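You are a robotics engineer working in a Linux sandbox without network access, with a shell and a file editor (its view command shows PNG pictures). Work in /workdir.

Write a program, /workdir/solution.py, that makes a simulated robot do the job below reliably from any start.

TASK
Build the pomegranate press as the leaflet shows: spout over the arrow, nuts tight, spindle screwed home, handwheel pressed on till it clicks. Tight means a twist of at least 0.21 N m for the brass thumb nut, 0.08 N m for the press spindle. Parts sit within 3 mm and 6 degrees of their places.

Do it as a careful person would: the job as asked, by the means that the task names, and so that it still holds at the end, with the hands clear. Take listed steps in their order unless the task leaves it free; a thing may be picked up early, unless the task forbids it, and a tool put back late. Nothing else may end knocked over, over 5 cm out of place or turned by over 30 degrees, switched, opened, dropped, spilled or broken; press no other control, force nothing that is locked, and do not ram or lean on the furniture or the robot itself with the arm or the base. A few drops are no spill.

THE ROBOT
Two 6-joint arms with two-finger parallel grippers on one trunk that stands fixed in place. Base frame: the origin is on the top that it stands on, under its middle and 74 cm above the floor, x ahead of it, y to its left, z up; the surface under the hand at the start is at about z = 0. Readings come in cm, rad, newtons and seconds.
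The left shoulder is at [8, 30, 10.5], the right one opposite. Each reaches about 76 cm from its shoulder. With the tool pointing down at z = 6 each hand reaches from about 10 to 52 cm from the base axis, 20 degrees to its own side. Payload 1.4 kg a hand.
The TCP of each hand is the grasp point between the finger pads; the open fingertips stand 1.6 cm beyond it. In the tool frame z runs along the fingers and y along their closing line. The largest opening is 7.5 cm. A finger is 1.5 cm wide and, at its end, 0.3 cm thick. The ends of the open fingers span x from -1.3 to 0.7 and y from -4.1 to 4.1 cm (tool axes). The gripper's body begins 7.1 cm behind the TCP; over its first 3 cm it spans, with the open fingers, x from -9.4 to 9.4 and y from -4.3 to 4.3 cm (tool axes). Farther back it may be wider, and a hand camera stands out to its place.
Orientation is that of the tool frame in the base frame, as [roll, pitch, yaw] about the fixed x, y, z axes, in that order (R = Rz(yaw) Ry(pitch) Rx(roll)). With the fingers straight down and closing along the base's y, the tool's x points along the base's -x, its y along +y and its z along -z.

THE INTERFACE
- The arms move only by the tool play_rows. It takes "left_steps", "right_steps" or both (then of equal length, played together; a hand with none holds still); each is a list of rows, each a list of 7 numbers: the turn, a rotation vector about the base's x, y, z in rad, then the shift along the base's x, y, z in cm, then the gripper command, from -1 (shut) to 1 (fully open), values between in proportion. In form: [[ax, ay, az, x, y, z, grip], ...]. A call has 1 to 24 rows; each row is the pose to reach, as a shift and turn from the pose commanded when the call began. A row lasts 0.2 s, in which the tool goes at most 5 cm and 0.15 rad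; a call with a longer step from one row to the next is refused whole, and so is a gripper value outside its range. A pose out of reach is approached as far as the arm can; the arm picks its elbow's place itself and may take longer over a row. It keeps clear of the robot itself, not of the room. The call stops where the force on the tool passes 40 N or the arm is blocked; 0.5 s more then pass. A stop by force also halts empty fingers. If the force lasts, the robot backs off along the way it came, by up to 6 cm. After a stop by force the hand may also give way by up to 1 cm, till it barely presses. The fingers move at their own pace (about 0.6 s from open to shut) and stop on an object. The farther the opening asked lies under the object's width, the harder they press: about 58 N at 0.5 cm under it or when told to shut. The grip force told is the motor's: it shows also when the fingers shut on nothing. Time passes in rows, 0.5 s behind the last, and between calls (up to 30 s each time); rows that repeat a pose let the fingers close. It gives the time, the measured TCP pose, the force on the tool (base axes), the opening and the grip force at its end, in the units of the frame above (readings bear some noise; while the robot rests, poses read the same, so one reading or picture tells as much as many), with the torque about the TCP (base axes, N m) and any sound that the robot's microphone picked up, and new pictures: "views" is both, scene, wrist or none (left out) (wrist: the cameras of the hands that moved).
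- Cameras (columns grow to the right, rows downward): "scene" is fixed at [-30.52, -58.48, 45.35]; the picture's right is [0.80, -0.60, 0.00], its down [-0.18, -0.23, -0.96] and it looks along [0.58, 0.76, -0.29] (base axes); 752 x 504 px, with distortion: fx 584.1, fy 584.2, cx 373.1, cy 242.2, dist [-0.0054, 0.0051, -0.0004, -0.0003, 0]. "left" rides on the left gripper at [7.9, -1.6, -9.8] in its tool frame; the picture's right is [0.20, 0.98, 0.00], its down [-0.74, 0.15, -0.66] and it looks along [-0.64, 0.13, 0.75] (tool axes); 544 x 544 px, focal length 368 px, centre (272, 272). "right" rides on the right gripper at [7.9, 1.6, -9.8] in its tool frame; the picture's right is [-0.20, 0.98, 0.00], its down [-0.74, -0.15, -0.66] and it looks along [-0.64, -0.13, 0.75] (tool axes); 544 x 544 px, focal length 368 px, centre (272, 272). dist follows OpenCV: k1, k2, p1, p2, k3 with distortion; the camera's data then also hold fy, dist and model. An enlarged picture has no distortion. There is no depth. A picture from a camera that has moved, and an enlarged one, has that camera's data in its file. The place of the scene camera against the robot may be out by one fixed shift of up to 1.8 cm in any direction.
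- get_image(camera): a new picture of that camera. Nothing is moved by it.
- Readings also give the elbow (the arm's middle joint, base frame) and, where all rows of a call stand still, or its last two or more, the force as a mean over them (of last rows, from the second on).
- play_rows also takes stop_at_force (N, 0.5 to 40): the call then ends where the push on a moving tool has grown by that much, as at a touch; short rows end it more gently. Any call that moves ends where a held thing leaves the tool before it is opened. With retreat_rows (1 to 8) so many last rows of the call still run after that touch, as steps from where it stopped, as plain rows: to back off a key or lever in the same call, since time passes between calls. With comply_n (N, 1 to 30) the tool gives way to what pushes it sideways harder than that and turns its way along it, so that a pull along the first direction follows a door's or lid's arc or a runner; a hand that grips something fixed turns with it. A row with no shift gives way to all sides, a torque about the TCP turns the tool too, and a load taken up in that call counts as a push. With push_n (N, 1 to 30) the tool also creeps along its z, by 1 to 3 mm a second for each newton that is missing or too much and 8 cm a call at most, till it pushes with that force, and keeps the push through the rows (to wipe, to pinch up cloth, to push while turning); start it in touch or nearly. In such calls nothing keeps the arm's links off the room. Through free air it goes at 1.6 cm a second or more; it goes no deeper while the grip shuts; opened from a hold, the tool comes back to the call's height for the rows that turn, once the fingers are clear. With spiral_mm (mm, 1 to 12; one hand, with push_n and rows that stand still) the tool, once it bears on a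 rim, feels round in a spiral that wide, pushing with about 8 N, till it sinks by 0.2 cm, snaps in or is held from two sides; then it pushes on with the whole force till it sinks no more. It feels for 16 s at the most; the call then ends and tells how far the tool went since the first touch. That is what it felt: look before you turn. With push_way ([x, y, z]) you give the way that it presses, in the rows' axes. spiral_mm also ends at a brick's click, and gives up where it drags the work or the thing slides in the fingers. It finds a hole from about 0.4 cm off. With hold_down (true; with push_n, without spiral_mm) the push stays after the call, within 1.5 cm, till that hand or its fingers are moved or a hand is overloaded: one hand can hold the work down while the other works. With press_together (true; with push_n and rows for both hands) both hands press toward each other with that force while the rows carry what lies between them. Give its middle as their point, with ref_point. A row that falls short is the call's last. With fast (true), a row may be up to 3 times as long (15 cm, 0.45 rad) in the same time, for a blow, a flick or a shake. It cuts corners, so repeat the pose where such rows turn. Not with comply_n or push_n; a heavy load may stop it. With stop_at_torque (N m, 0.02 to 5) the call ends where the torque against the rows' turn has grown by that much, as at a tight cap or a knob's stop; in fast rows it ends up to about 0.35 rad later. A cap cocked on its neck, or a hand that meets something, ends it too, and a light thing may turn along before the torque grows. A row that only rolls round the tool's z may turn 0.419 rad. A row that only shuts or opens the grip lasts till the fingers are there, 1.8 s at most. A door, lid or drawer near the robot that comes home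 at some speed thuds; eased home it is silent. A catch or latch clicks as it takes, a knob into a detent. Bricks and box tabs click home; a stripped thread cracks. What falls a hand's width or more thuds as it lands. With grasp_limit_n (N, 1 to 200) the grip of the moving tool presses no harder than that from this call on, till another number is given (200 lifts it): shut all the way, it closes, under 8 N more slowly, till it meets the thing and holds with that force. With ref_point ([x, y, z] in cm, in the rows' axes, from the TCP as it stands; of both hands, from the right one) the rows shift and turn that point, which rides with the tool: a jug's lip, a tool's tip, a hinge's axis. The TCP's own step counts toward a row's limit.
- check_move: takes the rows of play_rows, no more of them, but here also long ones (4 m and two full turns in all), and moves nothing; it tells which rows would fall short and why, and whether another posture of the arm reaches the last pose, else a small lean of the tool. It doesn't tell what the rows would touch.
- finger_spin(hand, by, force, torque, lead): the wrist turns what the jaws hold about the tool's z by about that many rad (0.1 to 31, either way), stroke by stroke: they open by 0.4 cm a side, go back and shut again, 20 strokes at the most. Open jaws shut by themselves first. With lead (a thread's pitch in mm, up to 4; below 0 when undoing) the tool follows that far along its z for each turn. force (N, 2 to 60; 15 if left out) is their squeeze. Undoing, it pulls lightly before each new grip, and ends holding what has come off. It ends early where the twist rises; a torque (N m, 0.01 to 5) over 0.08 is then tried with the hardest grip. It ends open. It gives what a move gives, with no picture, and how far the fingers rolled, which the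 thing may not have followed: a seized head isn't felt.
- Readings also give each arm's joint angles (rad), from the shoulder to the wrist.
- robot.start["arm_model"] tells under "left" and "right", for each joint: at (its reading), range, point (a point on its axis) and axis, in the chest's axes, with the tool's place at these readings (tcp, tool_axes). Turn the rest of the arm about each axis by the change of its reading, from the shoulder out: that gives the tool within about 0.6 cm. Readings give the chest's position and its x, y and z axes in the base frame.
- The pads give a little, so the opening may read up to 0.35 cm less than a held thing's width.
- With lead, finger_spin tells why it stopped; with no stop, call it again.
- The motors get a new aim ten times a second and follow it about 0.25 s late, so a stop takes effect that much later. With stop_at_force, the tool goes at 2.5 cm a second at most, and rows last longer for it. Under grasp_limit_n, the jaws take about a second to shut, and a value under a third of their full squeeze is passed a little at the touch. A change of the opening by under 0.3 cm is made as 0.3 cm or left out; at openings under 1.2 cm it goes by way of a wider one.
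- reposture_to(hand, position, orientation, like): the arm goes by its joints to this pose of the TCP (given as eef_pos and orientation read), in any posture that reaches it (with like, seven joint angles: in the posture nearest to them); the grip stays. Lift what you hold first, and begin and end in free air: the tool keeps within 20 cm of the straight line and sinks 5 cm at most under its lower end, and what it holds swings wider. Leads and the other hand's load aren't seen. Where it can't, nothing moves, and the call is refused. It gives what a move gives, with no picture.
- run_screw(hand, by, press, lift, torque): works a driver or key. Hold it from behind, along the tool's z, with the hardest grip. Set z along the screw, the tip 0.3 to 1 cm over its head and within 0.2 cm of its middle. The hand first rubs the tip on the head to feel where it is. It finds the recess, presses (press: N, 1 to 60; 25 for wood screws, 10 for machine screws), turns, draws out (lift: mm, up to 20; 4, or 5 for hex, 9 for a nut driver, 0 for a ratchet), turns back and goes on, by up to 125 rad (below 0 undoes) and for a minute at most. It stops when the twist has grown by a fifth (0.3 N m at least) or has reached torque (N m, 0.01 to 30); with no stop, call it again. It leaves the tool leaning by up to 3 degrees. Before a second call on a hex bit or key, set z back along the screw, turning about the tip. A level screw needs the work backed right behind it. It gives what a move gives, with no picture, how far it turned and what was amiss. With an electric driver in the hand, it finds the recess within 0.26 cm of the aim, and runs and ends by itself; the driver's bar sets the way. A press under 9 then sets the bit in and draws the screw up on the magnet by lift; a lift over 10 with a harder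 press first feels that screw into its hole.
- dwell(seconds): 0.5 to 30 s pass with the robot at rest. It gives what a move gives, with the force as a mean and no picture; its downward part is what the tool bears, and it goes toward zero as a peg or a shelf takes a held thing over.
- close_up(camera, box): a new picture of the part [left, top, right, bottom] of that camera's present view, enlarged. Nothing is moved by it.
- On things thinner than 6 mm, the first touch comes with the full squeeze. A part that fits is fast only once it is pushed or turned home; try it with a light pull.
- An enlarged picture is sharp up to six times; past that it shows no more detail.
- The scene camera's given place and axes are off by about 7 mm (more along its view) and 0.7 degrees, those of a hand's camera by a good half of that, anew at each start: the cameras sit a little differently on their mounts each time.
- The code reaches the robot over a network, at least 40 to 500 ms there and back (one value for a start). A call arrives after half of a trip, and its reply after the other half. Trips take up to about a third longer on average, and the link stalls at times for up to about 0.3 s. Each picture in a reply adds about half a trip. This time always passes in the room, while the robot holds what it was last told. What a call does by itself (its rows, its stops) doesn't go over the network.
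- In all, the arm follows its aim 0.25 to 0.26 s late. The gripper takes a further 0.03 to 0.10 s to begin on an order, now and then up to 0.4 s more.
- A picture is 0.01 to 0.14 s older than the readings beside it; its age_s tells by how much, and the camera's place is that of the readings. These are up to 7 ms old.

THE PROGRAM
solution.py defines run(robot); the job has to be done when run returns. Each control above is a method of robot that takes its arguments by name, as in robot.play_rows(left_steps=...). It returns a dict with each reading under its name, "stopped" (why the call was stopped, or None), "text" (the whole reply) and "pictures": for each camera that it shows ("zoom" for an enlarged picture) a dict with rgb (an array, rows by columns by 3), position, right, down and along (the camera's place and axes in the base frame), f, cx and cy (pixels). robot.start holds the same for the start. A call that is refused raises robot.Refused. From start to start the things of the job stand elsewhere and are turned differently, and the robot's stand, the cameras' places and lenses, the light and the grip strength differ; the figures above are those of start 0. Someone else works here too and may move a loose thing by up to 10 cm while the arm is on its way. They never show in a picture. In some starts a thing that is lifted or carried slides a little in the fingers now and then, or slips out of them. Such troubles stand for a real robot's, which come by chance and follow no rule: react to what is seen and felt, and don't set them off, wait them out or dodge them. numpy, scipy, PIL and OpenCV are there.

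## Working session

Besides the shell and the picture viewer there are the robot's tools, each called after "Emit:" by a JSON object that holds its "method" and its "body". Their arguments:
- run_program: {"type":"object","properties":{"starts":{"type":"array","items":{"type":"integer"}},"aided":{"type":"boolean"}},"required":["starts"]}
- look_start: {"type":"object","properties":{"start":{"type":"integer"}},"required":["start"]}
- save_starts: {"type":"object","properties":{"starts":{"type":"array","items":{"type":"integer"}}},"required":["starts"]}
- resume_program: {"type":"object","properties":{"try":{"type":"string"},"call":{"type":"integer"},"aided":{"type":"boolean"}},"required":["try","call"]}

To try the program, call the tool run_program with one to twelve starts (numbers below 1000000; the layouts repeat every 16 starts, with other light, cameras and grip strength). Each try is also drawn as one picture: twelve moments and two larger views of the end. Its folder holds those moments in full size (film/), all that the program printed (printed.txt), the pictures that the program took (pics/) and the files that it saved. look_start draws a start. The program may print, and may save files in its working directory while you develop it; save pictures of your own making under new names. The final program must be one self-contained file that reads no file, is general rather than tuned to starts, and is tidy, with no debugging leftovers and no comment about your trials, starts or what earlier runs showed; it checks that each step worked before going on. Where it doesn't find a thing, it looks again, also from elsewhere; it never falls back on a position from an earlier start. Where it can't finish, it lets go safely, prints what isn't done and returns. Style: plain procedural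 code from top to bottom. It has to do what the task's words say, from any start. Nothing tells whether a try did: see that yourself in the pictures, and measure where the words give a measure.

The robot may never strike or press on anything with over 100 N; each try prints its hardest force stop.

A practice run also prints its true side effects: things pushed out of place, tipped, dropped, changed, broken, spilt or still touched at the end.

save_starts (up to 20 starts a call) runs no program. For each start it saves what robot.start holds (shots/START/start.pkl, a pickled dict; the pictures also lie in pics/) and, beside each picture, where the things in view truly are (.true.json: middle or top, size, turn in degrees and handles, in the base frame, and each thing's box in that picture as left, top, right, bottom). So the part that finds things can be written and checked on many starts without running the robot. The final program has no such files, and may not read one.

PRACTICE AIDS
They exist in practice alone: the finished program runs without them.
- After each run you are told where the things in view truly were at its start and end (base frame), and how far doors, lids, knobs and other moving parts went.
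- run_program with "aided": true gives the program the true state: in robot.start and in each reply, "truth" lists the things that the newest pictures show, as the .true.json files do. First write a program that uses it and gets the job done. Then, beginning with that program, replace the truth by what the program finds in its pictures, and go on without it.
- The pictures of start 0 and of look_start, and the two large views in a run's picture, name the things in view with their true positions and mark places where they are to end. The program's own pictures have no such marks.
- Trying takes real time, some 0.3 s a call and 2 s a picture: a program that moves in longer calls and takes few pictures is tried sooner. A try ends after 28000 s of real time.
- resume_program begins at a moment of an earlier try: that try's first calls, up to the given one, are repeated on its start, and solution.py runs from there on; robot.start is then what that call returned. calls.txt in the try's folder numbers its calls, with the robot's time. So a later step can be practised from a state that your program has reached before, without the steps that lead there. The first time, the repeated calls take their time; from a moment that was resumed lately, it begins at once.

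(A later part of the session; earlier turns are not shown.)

```bash
cd /workdir; cat src/5_*
```

```text
# ---------------------------------------------------------------- keeping clear

ARM_BALLS = np.array([[0, 0, 0, 5, 4.6], [0, 0, 0, 13, 4.0], [0, 0, 0, 20, 4.0], [1, 0, 0, 0, 5.2], [1, 6, 0, 6, 4.2],
                      [1, 12, 0, 6, 3.4], [1, 18, 0, 6, 3.4], [2, 0, 0, 0, 4.4], [2, 0, 0, -4.5, 4.4]])   # link, centre, radius
ROBOT_BODY = [disc(5.5, 0, 80)] + [disc(5.5, 0, 11, at=shift(6, 30 * sign)) for sign in SIDES.values()]
PARKED = np.array([-0.5, -0.55, 1.5, 1.25, np.pi / 2, 0])       # where an arm waits while the other one works


def arm_balls(side, joints, opening, load=None):
    """Centres and radii of balls that fill the arm, the hand and its load (kind, pose in the hand)."""
    frames, balls = links(side, joints + ARMS[side]["offsets"]), hand_balls(side, round(opening, 1))
    if load:
        lining = KINDS[load[0]]["balls"]
        balls = np.vstack([balls, np.c_[carry(load[1], lining[:, :3]), lining[:, 3]]])
    centres = [carry(frames[int(ball[0])], ball[None, 1:4]) for ball in ARM_BALLS]
    centres.append(carry(frames[-1] @ twist(ARMS[side]["wobble"]), balls[:, :3]))
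    return np.concatenate(centres, -2), np.r_[ARM_BALLS[:, 4], balls[:, 3]]


def load_of(side):
    thing = ARMS[side]["load"]
    return thing and (thing["kind"], thing["pose"])


def gaps_to(solids, pose, centres, radii):
    """The least gap from each set of balls to a model; exact up to 3 cm."""
    gaps = np.full(len(centres), 3.0)
    pieces = [piece for piece in solids if piece["solid"]]
    reach = max([0] + [norm(piece["middle"]) + piece["radius"] for piece in pieces]) + 3 + radii
    rows, balls = np.nonzero(np.square(centres - pose[:3, 3]).sum(-1) < reach ** 2)
    for piece in pieces if len(rows) else ():
        points = carry(inv(pose @ piece["at"]), centres[rows, balls])
        near = (np.abs(points[:, :2]) - piece["half"]).max(1) < 3 + radii[balls]
        np.minimum.at(gaps, rows[near], slab_distance(piece, points[near]) - radii[balls[near]])
    return gaps


def clearance(side, joints, opening, load=None, ignore=()):
    """The least gap from the arm to the table, the things and the robot, for each row of joint readings."""
    centres, radii = arm_balls(side, np.reshape(joints, (-1, 6)), opening, load)
    hand, big = slice(len(ARM_BALLS), None), radii > 1.3
    gaps = [(centres[..., 2] - radii).min(1)]
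    gaps += [(norm(centres[:, hand] - centres[:, k, None], axis=2) - radii[hand]).min(1) - radii[k] for k in range(3)]
    gaps += [gaps_to([piece], np.eye(4), centres[:, hand], radii[hand]) for piece in WORLD["keep_out"]]
    gaps += [gaps_to(solids, pose, centres[:, 1:], radii[1:]) for solids, pose in obstacles(ignore)]
    parked = np.array([frame[:3, 3] for frame in links(other_side(side), PARKED)])
    gaps.append((norm(centres[:, big, None] - parked, axis=3) - radii[big, None]).min((1, 2)) - 15)
    return np.min(gaps, 0).clip(max=3)


def other_side(side):
    return "right" if side == "left" else "left"


def well_clear(side, joints, terminals):
    """Which postures are high and clear enough; less is asked near and straight above the terminals (tool pose, gap)."""
    tools, gap, height = tool_at(side, joints), 2.0, 13.0
    for tool, its_gap in terminals:
        aside = norm(tools[:, :2, 3] - tool[:2, 3], axis=1)
        gap = np.minimum(gap, min(1.5, its_gap - 0.25) + 0.08 * aside + 0.7 * norm((tools - tool)[:, :3, :3], axis=(1, 2)))
        height = np.minimum(height, tool[2, 3] - 1 + 0.5 * aside)
    return ((tools[:, 2, 3] > height) & (joint_room(inverse(side, forward(side, joints))) > -0.01)
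            & (clearance(side, joints, ARMS[side]["opening"], load_of(side)) > gap))


def leg_is_free(side, begin, end, terminals):
    rough = arm_balls(side, np.linspace(begin, end, 6), ARMS[side]["opening"], load_of(side))[0]
    path = np.linspace(begin, end, int(norm(np.diff(rough, axis=0), axis=2).max(1).sum() / 1.2) + 3)
    return well_clear(side, path[2::4], terminals).all() and well_clear(side, path, terminals).all()


def route(side, goal):
    """Joint waypoints from here to the goal, on a random road map; None if there is no way."""
    ends, random = np.array([ARMS[side]["joints"], goal]), WORLD["random"]
    tools = tool_at(side, ends)
    terminals = list(zip(tools, clearance(side, ends, ARMS[side]["opening"], load_of(side))))
    if leg_is_free(side, *ends, terminals):
        return ends
    moves = [(0, 0, z) for z in (2, 4, 7, 11, 15)] + [(way * np.cos(angle), way * np.sin(angle), z) for way, z in (
        (4, 2), (7, 7), (11, 5)) for angle in np.arange(12) * np.pi / 6]
    exits = joints_for(side, shift(*np.transpose(moves))[:, None] @ tools).reshape(-1, 6)
    for count in (200, 500, 600, 600, 600):
        nodes = ends[0] + random.uniform(-0.3, 1.3, (count, 1)).clip(0, 1) * (ends[1] - ends[0])
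        nodes += random.uniform(0.2, 1, (count, 1)) * random.normal([0, -0.25, -0.35, 0, 0, 0], [0.3, 0.25, 0.25, 0.2, 0.25, 0.4], (count, 6))
        nodes[:, 3] = nodes[:, 3].clip(max=JOINT_HIGH[3] - 0.05)
        nodes = np.vstack([nodes, exits])
        nodes = nodes[joint_room(nodes) > 0.03]
        nodes = np.vstack([ends, nodes[well_clear(side, nodes, terminals)]])
        cost, checked = norm((nodes[:, None] - nodes) * [1.5, 1.5, 1.2, 0.8, 0.6, 0.4], axis=2) ** 1.15 + 0.25, set()
        for _ in range(count // 2):
            before, chain = dijkstra(cost, indices=0, return_predecessors=True)[1], [1]
            while chain[0] > 0:
                chain.insert(0, before[chain[0]])
            if chain[0] < 0:
                break
            for a, b in zip(chain, chain[1:]):
                if (a, b) not in checked and not leg_is_free(side, nodes[a], nodes[b], terminals):
                    near_a, near_b = cost[a] < 0.5, cost[b] < 0.5
                    near_a[a] = near_b[b] = True
                    cost *= 1 + 0.25 * (np.outer(near_a, near_b) | np.outer(near_b, near_a)) * (cost > 0.5)
                    cost[a, b] = cost[b, a] = 0
                    break
                checked.add((a, b))
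            else:
                return nodes[chain]
    return None


# ---------------------------------------------------------------- moving

def take_readings(reply):
    for side, arm in ARMS.items():
        joints = inverse(side, read_pose(reply, side))
        arm["joints"] = joints if joint_room(joints) > -0.5 else np.delete(reply[side + "_joint angles"], 2)
        arm["opening"] = max(reply[side + "_gripper_width"], 0.0)
    return reply


def play(side, path, grip=None, **options):
    """Plays joint readings as rows.  The aim leads each joint by its sag and by the slack that its friction leaves."""
    arm, last, aims = ARMS[side], ARMS[side]["joints"], [ARMS[side]["command"]]
    arm["grip"] = arm["grip"] if grip is None else float(np.clip(grip, 0, 7.5))
    for joints in path:
        arm["way"], last = (arm["way"] + (joints - last) / (0.11 * DEG)).clip(-1, 1), joints
        start, step = aims[-1], untwist(inv(aims[-1]) @ forward(side, joints + arm["lead"][:, 0] + arm["lead"][:, 1] * arm["way"]))
        count = int(max(norm(step[:3]) / 0.148, norm(step[3:]) / 4.8)) + 1
        aims += [start @ twist(step * (k + 1) / count) for k in range(count)]
    for first in range(1, len(aims), 24):
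        reply = send_rows(side, aims[first:first + 24], **options)
        if reply["stopped"]:
            break
    return reply


def send_rows(side, aims, **options):
    arm = ARMS[side]
    rows = [[*untwist(aim @ inv(arm["command"]))[:3].tolist(), *(aim - arm["command"])[:3, 3].tolist(),
             arm["grip"] / 3.75 - 1] for aim in aims]
    reply = take_readings(WORLD["robot"].play_rows(**{side + "_steps": rows}, **options))
    reply["stopped"] = reply["stopped"] or "out of reach" in reply["text"]
    reply["stopped"] = reply["stopped"] or "push_n" in options
    arm["command"] = forward(side, arm["joints"]) if reply["stopped"] else aims[-1]
    arm["astray"] = arm["astray"] or bool(reply["stopped"])
    return reply


def set_grip(side, opening, **options):
    """Moves the fingers alone; returns the opening that they end at."""
    ARMS[side]["grip"] = float(np.clip(opening, 0, 7.5))
    send_rows(side, [ARMS[side]["command"]] * 3, **options)
    return ARMS[side]["opening"]


def resync(side):
    """After a stop the commanded pose is unknown; an absolute move on the spot makes it known again."""
    arm = ARMS[side]
    aim = forward(side, arm["joints"] + arm["lead"][:, 0])
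    take_readings(WORLD["robot"].reposture_to(
        hand=side, position=aim[:3, 3].tolist(), orientation=Rotation.from_matrix(aim[:3, :3]).as_euler("xyz").tolist(),
        like=np.insert(arm["joints"], 2, 0).tolist()))
    arm.update(command=aim, astray=False)


def paced(side, path, pace):
    """Rows along a fine joint path, at most pace cm apart, easing in and out."""
    steps = untwist(inv(forward(side, path[:-1])) @ forward(side, path[1:]))
    effort = np.max([norm(steps[:, :3], axis=1) / 0.135, norm(steps[:, 3:], axis=1) / pace,
                     np.abs(np.diff(path, axis=0)).max(1) / 0.17], 0)
    effort = np.r_[0, np.cumsum(effort + 1e-9)]
    count = int(effort[-1]) + 1 + min(3, int(effort[-1] * 1.5))
    speed = np.minimum(np.minimum(np.arange(count) + 1, (np.arange(count)[::-1] + 0.6) * 0.8), 2.0)
    marks = np.cumsum(speed) / speed.sum() * effort[-1]
    return np.transpose([np.interp(marks, effort, joint) for joint in path.T])


def learn_lead(side, start, goal):
    """Learns each joint's sag and slack from where a move through free air has ended."""
    arm, rates = ARMS[side], np.c_[np.ones(6), ARMS[side]["way"]]
    arm["lead_cov"] += np.diag([0.35 * DEG, 0.08 * DEG]) ** 2 * (min(norm(goal - start), 1) + 0.01)
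    shared = np.einsum("jab,jb->ja", arm["lead_cov"], rates)
    gain = shared / ((shared * rates).sum(1, keepdims=True) + (0.12 * DEG) ** 2)
    arm["lead"] = (arm["lead"] + gain * (goal - arm["joints"]).clip(-DEG, DEG)[:, None]).clip([-3 * DEG, 0], [3 * DEG, DEG])
    arm["lead_cov"] -= gain[:, :, None] * shared[:, None]


def straight(side, tool):
    """The joint readings along the straight way to a pose."""
    start = tool_at(side)
    step = untwist(inv(start) @ tool)
    path = joints_for(side, start @ np.array([twist(step * part) for part in np.linspace(0, 1, 13)]))
    if joint_room(path).min() < -0.03:
        raise Trouble("a straight move is out of reach")
    return path


def glide(side, tool, pace=1.2, touch=False, grip=None):
    """Moves the tool straight to a pose; touch says that it may meet something."""
    path = straight(side, tool)
    if play(side, paced(side, path, pace), grip)["stopped"] and not touch:
        raise Trouble("the arm was stopped on its way")
    if not touch:
        learn_lead(side, path[0], path[-1])


def settle(side, tool, within, pace=1.2, point=(0, 0, 0)):
    """Moves to a pose in free air and corrects till the point (tool frame) is that near."""
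    for _ in range(4):
        miss = tool_at(side) - tool
        note("  settle", (miss @ [*point, 1])[:3], norm(miss[:3, :3]) / DEG / 1.41, *ARMS[side]["lead"].T / DEG)  #DBG
        if norm((miss @ [*point, 1])[:3] * [1, 1, 0.6]) < within and norm(miss[:3, :3]) < 1.2 * DEG:
            break
        glide(side, tool, pace)


def travel(side, goal, grip=None):
    """Goes to these joint readings by a free way; the fingers narrow at its start or widen at its end."""
    arm = ARMS[side]
    if goal is not PARKED:
        park(other_side(side))
    if arm["astray"]:
        resync(side)
    if grip is not None and grip < arm["grip"] - 0.3:
        set_grip(side, grip)
    waypoints = route(side, goal)
    if waypoints is None:
        raise Trouble("the arm finds no free way")
    rows = np.vstack([paced(side, np.linspace(a, b, 15), 4.0) for a, b in zip(waypoints, waypoints[1:])])
    if play(side, rows)["stopped"]:
        raise Trouble("the arm was stopped on its way")
    learn_lead(side, waypoints[0], goal)
    if grip is not None and abs(grip - arm["grip"]) > 0.3:
        set_grip(side, grip)


def park(side):
    if norm(ARMS[side]["joints"] - PARKED) > 0.1:
        travel(side, PARKED)


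def pointing(x, y, z, yaw=0.0, pitch=0.0):
    """A tool pose: fingers down, turned by yaw, their tips leaning away from the camera by pitch."""
    return shift(x, y, z) @ turn(2, yaw * DEG) @ turn(1, -pitch * DEG) @ DOWN


def views_of(side, place, distance, slant, avoid):
    """Costs and postures of the best views that show a place above the fingers, from about this far and slant,
    and not from the direction avoid."""
    tilt, around, roll = WORLD["random"].uniform(0, [60 * DEG, 2 * np.pi, 2 * np.pi], (20000, 3)).T
    aside, lower, farther = WORLD["random"].normal(0, 1.2, (3, 20000))
    sights = shift(*place) @ turn(2, around) @ turn(1, tilt) @ shift(z=distance * np.exp(0.16 * farther))
    joints = joints_for(side, sights @ DOWN @ turn(2, roll) @ turn(0, 0.06 * lower - 0.35) @ turn(1, 0.12 * aside) @ inv(MOUNT[side]))
    cost = (aside ** 2 + lower ** 2 + farther ** 2 + np.square((tilt / DEG - slant) / 15)
            + 8 * np.exp(-np.square(norm(sights[:, :3, 2] - avoid, axis=1) / 0.35))
            + 0.6 * norm(joints - ARMS[side]["joints"], axis=1) + 1.5 * (norm(ARMS[side]["joints"] - PARKED) < 0.1))
    best = np.flatnonzero((joint_room(joints) > 0.05) & (cost < 18))
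    best = best[tool_at(side, joints[best])[:, 2, 3] > 7]
    best = best[np.argsort(cost[best])[:700]]
    best = best[clearance(side, joints[best], 7.5, load_of(side)) > 2] if len(best) else best
    return [(cost[index], side, joints[index]) for index in best[:4]]


def look_at(place, distance, slant=0.0, avoid=np.zeros(3)):
    """Brings a hand's camera to where it sees a place well; gives that hand, or None if there is no such view."""
    for _, side, joints in sorted((view for side in SIDES for view in views_of(side, place, distance, slant, avoid)),
                                  key=lambda view: view[0]):
        if route(side, joints) is not None:
            travel(side, joints, None if ARMS[side]["load"] else 7.5)
            return side
    return None
```

```bash
cd /workdir; cat src/7_* src/8_*
```

```text
# ---------------------------------------------------------------- planning a move

PLAY = 0.28     # the least gap between an open finger and the part


def grasp_costs(side, thing, pose, grasps, rise):
    """What it costs to hold a thing at this pose, for each grasp and each turn that leaves the thing alike.

    The cost is infinite where the hand cannot come straight down there from rise above.
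    """
    kind, (widths, costs) = KINDS[thing["kind"]], np.transpose([grasp[1:] for grasp in grasps])
    tools = pose @ kind["alike"] @ np.array([grasp[0] for grasp in grasps])[:, None]
    joints = joints_for(side, shift(z=np.array([0, 1.5, rise / 2 + 0.75, rise]))[:, None, None] @ tools)
    room = joint_room(joints).min(0)
    least = -0.15 if thing["hand"] else 0.12
    gaps = np.where(room > 0.2 * least + 0.03, 3.0, least)
    for width in set(widths):
        for level in joints:
            open_ = (gaps > least) & (widths == width)[:, None]
            if open_.any():
                own = gaps_to(kind["solids"], pose, *arm_balls(side, level[open_], width + 2 * PLAY))
                gaps[open_] = np.min([gaps[open_], own + 3 * own.clip(0), clearance(side, level[open_], width + 2 * PLAY, None, [thing])], 0)
    reach = norm(pose[:2, 3] - [6, 30 * SIDES[side]])
    costs = costs[:, None] + 0.25 / (gaps + 0.1).clip(0.03) + 0.05 / room.clip(0.01) + 0.3 * (reach / 45) ** 2
    costs = np.where(gaps > least, costs, np.inf)
    if thing["kind"] == "stave" and rise > 3.5:         # if need be, it passes low between its neighbours
        costs = np.minimum(costs, grasp_costs(side, thing, pose, grasps, 3.5) + 4)
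    return costs


def longest_arcs(costs):
    """For each grasp of a round thing and each turn, through how many steps it can go on clockwise."""
    steps, going = np.zeros(costs.shape, int), np.isfinite(costs)
    for step in range(1, ROUND):
        going = going & np.isfinite(np.roll(costs, step, -1))
        steps += going
    return steps


def goal_costs(side, thing, goal, grasps):
    """As grasp_costs, for a thing's place in the press; a threaded part also needs room to be turned."""
    fitting = FITTINGS[thing["kind"]]
    costs = grasp_costs(side, thing, goal @ shift(z=fitting["drop"]), grasps, fitting["rise"])
    for lean in (-20, -12, 12, 20) if thing["kind"] == "bar" else ():      # its holes let it go on leaning
        costs = np.minimum(costs, grasp_costs(side, thing, goal @ turn(0, lean * DEG), grasps, fitting["rise"]) + abs(lean) / 5)
    if fitting["thread"]:
        steps = longest_arcs(costs)
        costs = np.where(steps >= 4, costs + 12 / (steps.clip(max=12) + 1), np.inf)
    return costs


def free_spots(thing):
    """Roomy spots of the table among the kit's parts: near the thing, before each arm and between the arms."""
    spots = np.array(round_the_base(range(-32, 35, 2), range(-16, 19, 2))) + [0, 0, 1]
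    size = np.array([KINDS[thing["kind"]]["radius"] + 2])
    room = np.min([gaps_to(solids, at, spots[:, None], size) for solids, at in obstacles([thing])], 0)
    room += np.min([norm(spots[:, :2] - [6, 30 * sign], axis=1) - 22 for sign in SIDES.values()], 0).clip(max=0)
    wishes = (pose_of(thing)[:2, 3], (34, 30), (34, 0), (34, -30))
    return spots[np.unique([np.argmax(room - 0.2 * norm(spots[:, :2] - wish, axis=1)) for wish in wishes])]


def stopovers(thing):
    """Poses in which a thing could be put down."""
    kind, poses = KINDS[thing["kind"]], []
    rests = [rest for rest in kind["rests"][thing["kind"] == "spindle":] if thing["kind"] != "plunger" or rest[2, 2] > 0.9]
    for place in free_spots(thing):
        for rest in rests:
            yaws = 1 if kind["folds"] > 4 and abs(rest[2, 2]) > 0.9 else 8 // min(kind["folds"], 2) * (1 + (kind["folds"] > 4))
            for yaw in np.arange(yaws) * 45 * DEG:
                pose = shift(*place[:2]) @ turn(2, yaw) @ shift(*-carry(rest, kind["middle"][None])[0, :2]) @ rest
                centres = carry(pose, kind["balls"][None, :, :3])
                if min(gaps_to(solids, at, centres, kind["balls"][:, 3]) for solids, at in obstacles([thing])) > 0.6:
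                    poses.append(pose)
    return poses


def taking_costs(thing):
    return np.array([grasp_costs(side, thing, thing["pose"], GRASPS[thing["kind"]], FITTINGS[thing["kind"]]["lift"])
                     for side in SIDES])


def giving_costs(thing, goal):
    return np.array([goal_costs(side, thing, goal, GRASPS[thing["kind"]]).min(1) for side in SIDES])


def plan(thing, goal):
    """Chooses the hand, the grasp and the thing's turn for it, and a stopover if one grasp won't do.

    Without a goal the thing is only to be put aside.
    """
    grasps, rise, taking = GRASPS[thing["kind"]], FITTINGS[thing["kind"]]["lift"], taking_costs(thing)
    if not np.isfinite(taking).any():
        raise Trouble("the hand cannot get at the " + thing["kind"])
    options = [(np.full(taking.shape, np.inf), None)]
    if goal is not None:
        giving = giving_costs(thing, goal)
        options = [(taking + giving[..., None], None)]
    if goal is None or options[0][0].min() > taking.min() + giving.min() + 3:
        for stop in stopovers(thing):
            there = np.array([grasp_costs(side, thing, stop, grasps, rise).min(1) for side in SIDES])
            options.append((taking + there[..., None] + (0 if goal is None else (there + giving).min()), stop))
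    costs, stop = min(options, key=lambda option: option[0].min())
    if not np.isfinite(costs).any():
        raise Trouble("no grasp takes the " + thing["kind"] + " to its place")
    side, grasp, alike = np.unravel_index(np.argmin(costs), costs.shape)
    note("plan", thing["kind"], side, costs.min(), taking.min(), "grasp", untwist(grasps[grasp][0] @ DOWN), stop is not None and stop[:3, 3])  #DBG
    return list(SIDES)[side], grasps[grasp], KINDS[thing["kind"]]["alike"][alike], stop


def handiest(kind, goal):
    """Of the loose things of a kind, the one that is easiest to bring to the goal."""
    things = [thing for thing in THINGS if thing["kind"] == kind and not thing["placed"]]
    giving = giving_costs(things[0], goal)[..., None]
    takings = [taking_costs(thing) if not thing["lost"] else np.inf * giving for thing in things]
    return things[np.argmin([min((taking + giving).min(), taking.min() + 50) for taking in takings])]


def filling_order(kind, anchor, places):
    """Sorts places so that the hand gets at each: the one that is easiest among all the others comes last."""
    thing, places, order = things_of(kind)[0], list(places), []
    while places:
        costs = []
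        for place in places:
            WORLD["keep_out"] = [piece for other in places if other is not place
                                 for piece in moved_by(KINDS[kind]["solids"], anchor["pose"] @ other)]
            costs.append(giving_costs(thing, anchor["pose"] @ place).min())
        note("order", np.array(costs))  #DBG
        order.insert(0, places.pop(np.argmin(costs)))
    WORLD["keep_out"] = []
    return order


def headroom(side, tool, opening, load, least):
    """The lowest height over a tool pose, from least on, at which hand and load are well clear."""
    heights = np.arange(least, least + 12, 0.5)
    joints = joints_for(side, shift(z=heights) @ tool)
    count = max(1, np.argmin(np.r_[joint_room(joints) > 0.03, False]))
    gaps = clearance(side, np.nan_to_num(joints[:count]), opening, load)
    count = np.argmin(np.r_[gaps > min(gaps[0], 0.3) - 0.15, False])
    return heights[np.argmax(gaps[:count].clip(max=1.6) - 0.05 * heights[:count])]


def widest_opening(side, thing, tool, width, most):
    """The widest opening, with a play of at most so much, that leaves the fingers room on their other side too."""
    joints = joints_for(side, shift(z=np.array([0, 1.0, 2.5])) @ tool)
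    joints, kind = joints[joint_room(joints) > -0.1], KINDS[thing["kind"]]

    def room(play):
        own = gaps_to(kind["solids"], pose_of(thing) if not thing["hand"] else tool @ thing["pose"],
                      *arm_balls(side, joints, width + 2 * play))
        return np.minimum(own, clearance(side, joints, width + 2 * play, None, [thing])).min(initial=3) + 0.2 * play

    return width + 2 * max(np.arange(0.2, most + 0.01, 0.05), key=room)


# ---------------------------------------------------------------- taking and giving

def relabel(thing, alike):
    """Describes a thing by another of its frames that leave it alike."""
    tie(thing, thing["pose"] @ alike, adjoint(inv(alike)) @ own_rates(thing["first"]), thing["hand"])


def slip(thing, scale):
    """Covariance of a held thing's sliding and turning between the pads."""
    rates = adjoint(inv(thing["pose"])) * np.array([0, 2 * DEG, 0, 0.1, 0, 0.1]) * scale
    return rates @ rates.T


def square_up(thing, kept):
    """The pads keep a held thing square between them: only a share of its skew is kept."""
    keep, frame = np.array([kept, 1, kept, 1, kept, 1]), adjoint(inv(thing["pose"]))
    pose = twist(untwist(thing["pose"] @ thing["grasp"]) * keep) @ inv(thing["grasp"])
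    tie(thing, pose, frame * keep @ inv(frame) @ own_rates(thing["first"]), thing["hand"])
    loosen(thing, frame * (1 - keep ** 2) * np.repeat([0.6 * DEG, 0.025], 3) ** 2 @ frame.T)


def watch_load(side):
    """Takes a picture and follows the held thing, even if it has slid; raises if the fingers are empty."""
    thing = ARMS[side]["load"]
    if ARMS[side]["opening"] < thing["width"] - min(0.6, 0.75 * thing["width"]):
        ARMS[side]["load"] = None
        thing.update(pose=pose_of(thing), hand=None, lost=True)
        raise Trouble("the " + thing["kind"] + " has slipped out of the fingers")
    square_up(thing, 0.6)
    shot = observe(side, thing, slip(thing, 0.25))
    return shot["there"] or fit_thing(shot, thing, slip(thing, 5))


def pick(side, thing, grasp, alike):
    """Comes down on a thing, correcting by pictures, grips it and lifts it."""
    relabel(thing, alike)
    offset, width, _ = grasp
    opening = widest_opening(side, thing, thing["pose"] @ offset, width, 1.0)
    height = headroom(side, thing["pose"] @ offset, opening, None, 3.0)
    travel(side, joints_for(side, shift(z=height) @ thing["pose"] @ offset), opening)
    if not observe(side, thing, spread_of(thing["pose"], 0.3, 3, 0.2, 0.02))["there"]:
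        thing["doubt"] = True
        raise Trouble("the " + thing["kind"] + " is not where it was")
    for height in [lower for lower in (4.0, 2.0) if lower < height - 0.9]:
        settle(side, shift(z=height) @ thing["pose"] @ offset, 0.2)
        observe(side, thing)
    settle(side, shift(z=height - 0.3) @ thing["pose"] @ offset, 0.1)
    settle(side, thing["pose"] @ offset, 0.12, 0.7)
    observe(side, thing)
    settle(side, thing["pose"] @ offset, 0.12, 0.7)
    note("before grip", untwist(inv(tool_at(side)) @ thing["pose"] @ offset))  #DBG
    grip(side, thing, grasp)
    glide(side, shift(z=2.2) @ tool_at(side), 0.6, touch=True)
    fade_wobble(side, 0.8)
    ARMS[side]["lead_cov"][:, 0, 0] += (0.3 * DEG) ** 2
    watch_load(side)
    note("in hand", untwist(thing["pose"] @ offset), ARMS[side]["opening"])  #DBG
    glide(side, shift(z=headroom(side, tool_at(side), width, load_of(side), 0.5)) @ tool_at(side))


def grip(side, thing, grasp):
    """Shuts the fingers on a thing, which may nudge it and its neighbours."""
    offset, width, _ = grasp
    frame = inv(tool_at(side)) @ thing["pose"]
    rates = own_rates(thing["first"]) - adjoint(inv(frame)) @ hand_rates(side, ARMS[side]["joints"])
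    if not width - min(0.6, 0.75 * width) < set_grip(side, 0) < width + 0.5:
        set_grip(side, width + 2 * PLAY)
        thing["doubt"] = True
        raise Trouble("the fingers have not got the " + thing["kind"])
    for other in THINGS:
        if not other["placed"] and other["kind"] not in ("base", "room") and norm(other["pose"] - thing["pose"], axis=0)[3] < 15:
            loosen(other, spread_of(other["pose"], 0.2, 0.5, 0.05, 0.01))
    tie(thing, frame, rates, side)
    thing.update(grasp=offset, width=width)
    square_up(thing, 0)
    loosen(thing, slip(thing, 0.6))
    ARMS[side]["load"] = thing


def release(side, anchor, offset):
    """Opens the fingers over a thing's place and lifts the hand clear."""
    thing = ARMS[side]["load"]
    opening = widest_opening(side, thing, tool_at(side), thing["width"], 0.7)
    set_grip(side, opening)
    ARMS[side]["load"] = None
    tie(thing, anchor["pose"] @ offset, adjoint(inv(offset)) @ own_rates(anchor["first"]))
    loosen(thing, spread_of(thing["pose"], 2, 3, 0.15, 0.15))
    lift_clear(side)


def leaned(side, pose, hold=np.eye(4)):
    """A pose, leaned by as little as brings it within the wrist's reach; hold carries it to the tool."""
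    poses = pose @ np.array([turn(axis, sign * lean * DEG) for lean in np.arange(0, 20, 0.5) for axis in (0, 1) for sign in (1, -1)])
    return poses[np.argmax(joint_room(joints_for(side, poses @ hold)).clip(max=0.022))]


def tool_for(side, pose):
    """The tool pose that brings the held thing to a pose, or leans it there."""
    hold = inv(ARMS[side]["load"]["pose"])
    return leaned(side, pose, hold) @ hold


def lift_clear(side):
    """Lifts the hand straight up till it is clear of what it has been at."""
    height = headroom(side, tool_at(side), ARMS[side]["opening"], load_of(side), 2.0)
    glide(side, leaned(side, shift(z=height) @ tool_at(side)), 0.9, touch=True)


def error_of(thing, goal):
    """The thing's twist from its goal, in the goal's frame."""
    errors = untwist(inv(goal) @ pose_of(thing) @ KINDS[thing["kind"]]["alike"])
    error = errors[np.argmin(norm(errors[:, :3], axis=1))]
    return error * [1, 1, KINDS[thing["kind"]]["folds"] != ROUND, 1, 1, 1]


def line_up(side, anchor, offset, within):
    """Brings the held thing to a pose against the anchor, looking and correcting till it is that near."""
    thing = ARMS[side]["load"]
    for _ in range(3):
        settle(side, tool_for(side, anchor["pose"] @ offset), within, 0.8, thing["pose"][:3, 3])
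        watch_load(side)
        error = error_of(thing, tool_for(side, anchor["pose"] @ offset) @ thing["pose"])
        note("line up", error[:3] / DEG, error[3:], true_near(thing))  #DBG
        if norm(error[3:5]) < 1.3 * within and abs(error[5]) < 0.2 and norm(error[:3]) < 1.5 * DEG:
            break


def come_over(side, anchor, offset, costs, entry):
    """Carries the held thing to just over its place; gives the place in the turn that suits the hand."""
    thing = ARMS[side]["load"]
    if not np.isfinite(costs).any():
        raise Trouble("the " + thing["kind"] + " sits badly in the hand")
    offset = offset @ KINDS[thing["kind"]]["alike"][np.argmin(costs)]
    height = headroom(side, anchor["pose"] @ offset @ inv(thing["pose"]), thing["width"], load_of(side), entry + 1.2)
    travel(side, joints_for(side, tool_for(side, anchor["pose"] @ shift(z=height) @ offset)))
    watch_load(side)
    line_up(side, anchor, shift(z=height) @ offset, 0.15)
    line_up(side, anchor, shift(z=entry + 0.35) @ offset, 0.07)
    return offset


def sink(side, anchor, offset, depth):
    """Lowers the held thing to its place and aims depth beyond it; gives how high it has stayed."""
    thing = ARMS[side]["load"]
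    glide(side, tool_for(side, anchor["pose"] @ shift(z=-depth) @ offset), 0.3, touch=True)
    error = error_of(thing, anchor["pose"] @ offset)
    note("sink", depth, error[:3] / DEG, error[3:], true_near(thing), last(side))  #DBG
    return error[5]


def feel_round(side, anchor, offset, radius):
    """Presses the held thing lightly on the rim that it bears on and circles outward; gives how high it has stayed."""
    thing, parts = ARMS[side]["load"], np.linspace(0, 1, 44)
    height = error_of(thing, anchor["pose"] @ offset)[5]
    tool = tool_for(side, anchor["pose"] @ shift(z=height - 0.5) @ offset)
    radii, angles = radius * np.minimum(parts * 1.2 + 0.1, (1 - parts) * 8).clip(max=1), parts * 8 * np.pi
    moves = shift(radii * np.cos(angles), radii * np.sin(angles)) @ turn(2, 2 * DEG * np.sin(0.7 * angles) * (parts < 0.9))
    play(side, joints_for(side, tool @ thing["pose"] @ moves @ inv(thing["pose"])))
    error = error_of(thing, anchor["pose"] @ offset)
    note("feel", radius, error[:3] / DEG, error[3:], true_near(thing))  #DBG
    return error[5]


def insert(side, anchor, offset):
    """Lowers the held thing into its place, feeling for the way in where it bears on a rim."""
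    thing = ARMS[side]["load"]
    fitting = FITTINGS[thing["kind"]]
    offset, entry = shift(z=fitting["drop"]) @ offset, fitting["entry"] - fitting["drop"]
    mouth = max(entry - 0.7, 0)
    for radius in (0.25, 0.35, 0.5):
        height = sink(side, anchor, shift(z=mouth) @ offset, 0.1) + mouth
        if height > mouth + 0.3:
            height = feel_round(side, anchor, offset, radius)
        if height < mouth + 0.45:
            height = sink(side, anchor, offset, 0.3)
            if height > 0.2:
                height = min(feel_round(side, anchor, offset, radius), sink(side, anchor, offset, 0.5))
            if height < 0.42:
                sink(side, anchor, shift(z=height) @ offset, 0)
                return
        loosen(thing, slip(thing, 1))
        glide(side, leaned(side, shift(z=entry + 0.5 - height) @ tool_at(side)), 0.6, touch=True)
        line_up(side, anchor, shift(z=entry + 0.35) @ offset, 0.07)
    raise Trouble("the " + thing["kind"] + " does not go into its place")


# ---------------------------------------------------------------- the steps

def confirm(thing):
    """Looks from other sides whether a thing is about where it is thought to be."""
    return any(observe(side, thing, spread_of(thing["pose"], 2, 5, 0.3, 0.2))["there"]
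               for side in close_looks(thing, 20, (20, 35)))


def locate(thing):
    """Finds a thing that is lost or in doubt: where it was, then near there, then all over the table."""
    kind = thing["kind"]
    if not thing["lost"] and (not thing.pop("doubt", False) or confirm(thing)):
        return
    WORLD["decoys"] = []
    if thing["pose"][:3, 3].any() and inspect(thing, rests_of(kind, True), 12):
        return
    for slant in (0, 25):
        if search([thing], round_the_base((36, 18, 0, -18, -36), (-14, 2, 18)), 32, slant, True):
            return
    raise Trouble("the " + kind + " is not to be found")


def set_down(side, pose):
    """Puts the held thing down on the table."""
    thing, base = ARMS[side]["load"], things_of("base")[0]
    costs = grasp_costs(side, thing, pose, held_grasp(thing), FITTINGS[thing["kind"]]["lift"])[0]
    offset = come_over(side, base, inv(base["pose"]) @ pose, costs, 0.5)
    sink(side, base, offset, 0.2)
    release(side, base, offset)
    thing["doubt"] = not observe(side, thing)["there"]


def held_grasp(thing):
    return [(inv(thing["pose"]), thing["width"], 0)]


def get_rid_of_load(side):
    """Puts what a hand still holds down at the best free spot."""
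    thing = ARMS[side]["load"]
    lift_clear(side)
    stops = stopovers(thing)
    costs = [grasp_costs(side, thing, stop, held_grasp(thing), FITTINGS[thing["kind"]]["lift"]).min() for stop in stops]
    if not np.isfinite(costs).any():
        raise Trouble("there is no room to put the " + thing["kind"] + " down")
    set_down(side, stops[np.argmin(costs)])


def move_aside(thing):
    locate(thing)
    side, grasp, alike, stop = plan(thing, None)
    pick(side, thing, grasp, alike)
    set_down(side, stop)


def neighbours(thing, gap):
    """The nuts and spindles that lie within this gap of a thing."""
    return [other for other in things_of("nut") + things_of("spindle") if other is not thing and not other["placed"]
            and gaps_to(KINDS[thing["kind"]]["solids"], thing["pose"], carry(other["pose"], KINDS[other["kind"]]["balls"][None, :, :3]),
                        KINDS[other["kind"]]["balls"][:, 3])[0] < gap]


def bring(thing, anchor, offset):
    """Takes a thing to just over its place, with a new grip on the way if need be; gives the hand and the place."""
    for other in neighbours(thing, 0.4):
        if middle_of(other["kind"], other["pose"])[2] > middle_of(thing["kind"], thing["pose"])[2] + 1.2:
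            move_aside(other)
    for _ in range(3):
        locate(thing)
        side, grasp, alike, stop = plan(thing, anchor["pose"] @ offset)
        pick(side, thing, grasp, alike)
        if stop is None:
            costs = goal_costs(side, thing, anchor["pose"] @ offset, held_grasp(thing))[0]
            return side, come_over(side, anchor, offset, costs, FITTINGS[thing["kind"]]["entry"])
        set_down(side, stop)
    raise Trouble("no grasp takes the " + thing["kind"] + " to its place")


def in_place(side, thing, anchor, offset):
    """Checks in a picture that a thing sits in its place."""
    if not (observe(side, thing)["there"] or confirm(thing)):
        thing["lost"] = True
        return False
    error = error_of(thing, anchor["pose"] @ offset)
    note("RESULT", thing["kind"], error[:3] / DEG, error[3:], true_near(thing), true_near(anchor))  #DBG
    return norm(error[3:]) < 0.28 and norm(error[:3]) < 5 * DEG


def set_in(thing, anchor, offset):
    """Sets a part into its place."""
    side, offset = bring(thing, anchor, offset)
    insert(side, anchor, offset)
    release(side, anchor, offset)
    if not in_place(side, thing, anchor, offset):
        raise Trouble("the " + thing["kind"] + " does not sit in its place")


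def persist(step, thing, anchor, offset):
    """Does a step; after a failure it frees the hands and tries again."""
    if thing["placed"]:  #DBG
        return  #DBG
    for tries_left in range(1, -1, -1):
        try:
            for side in SIDES:
                if ARMS[side]["load"]:
                    get_rid_of_load(side)
            step(thing, anchor, offset)
            thing["placed"] = True
            dump(thing["kind"])  #DBG
            return
        except Trouble as trouble:
            note("TROUBLE", trouble)  #DBG
            print(len(LOG), trouble)  #DBG
            if not tries_left:
                raise
```

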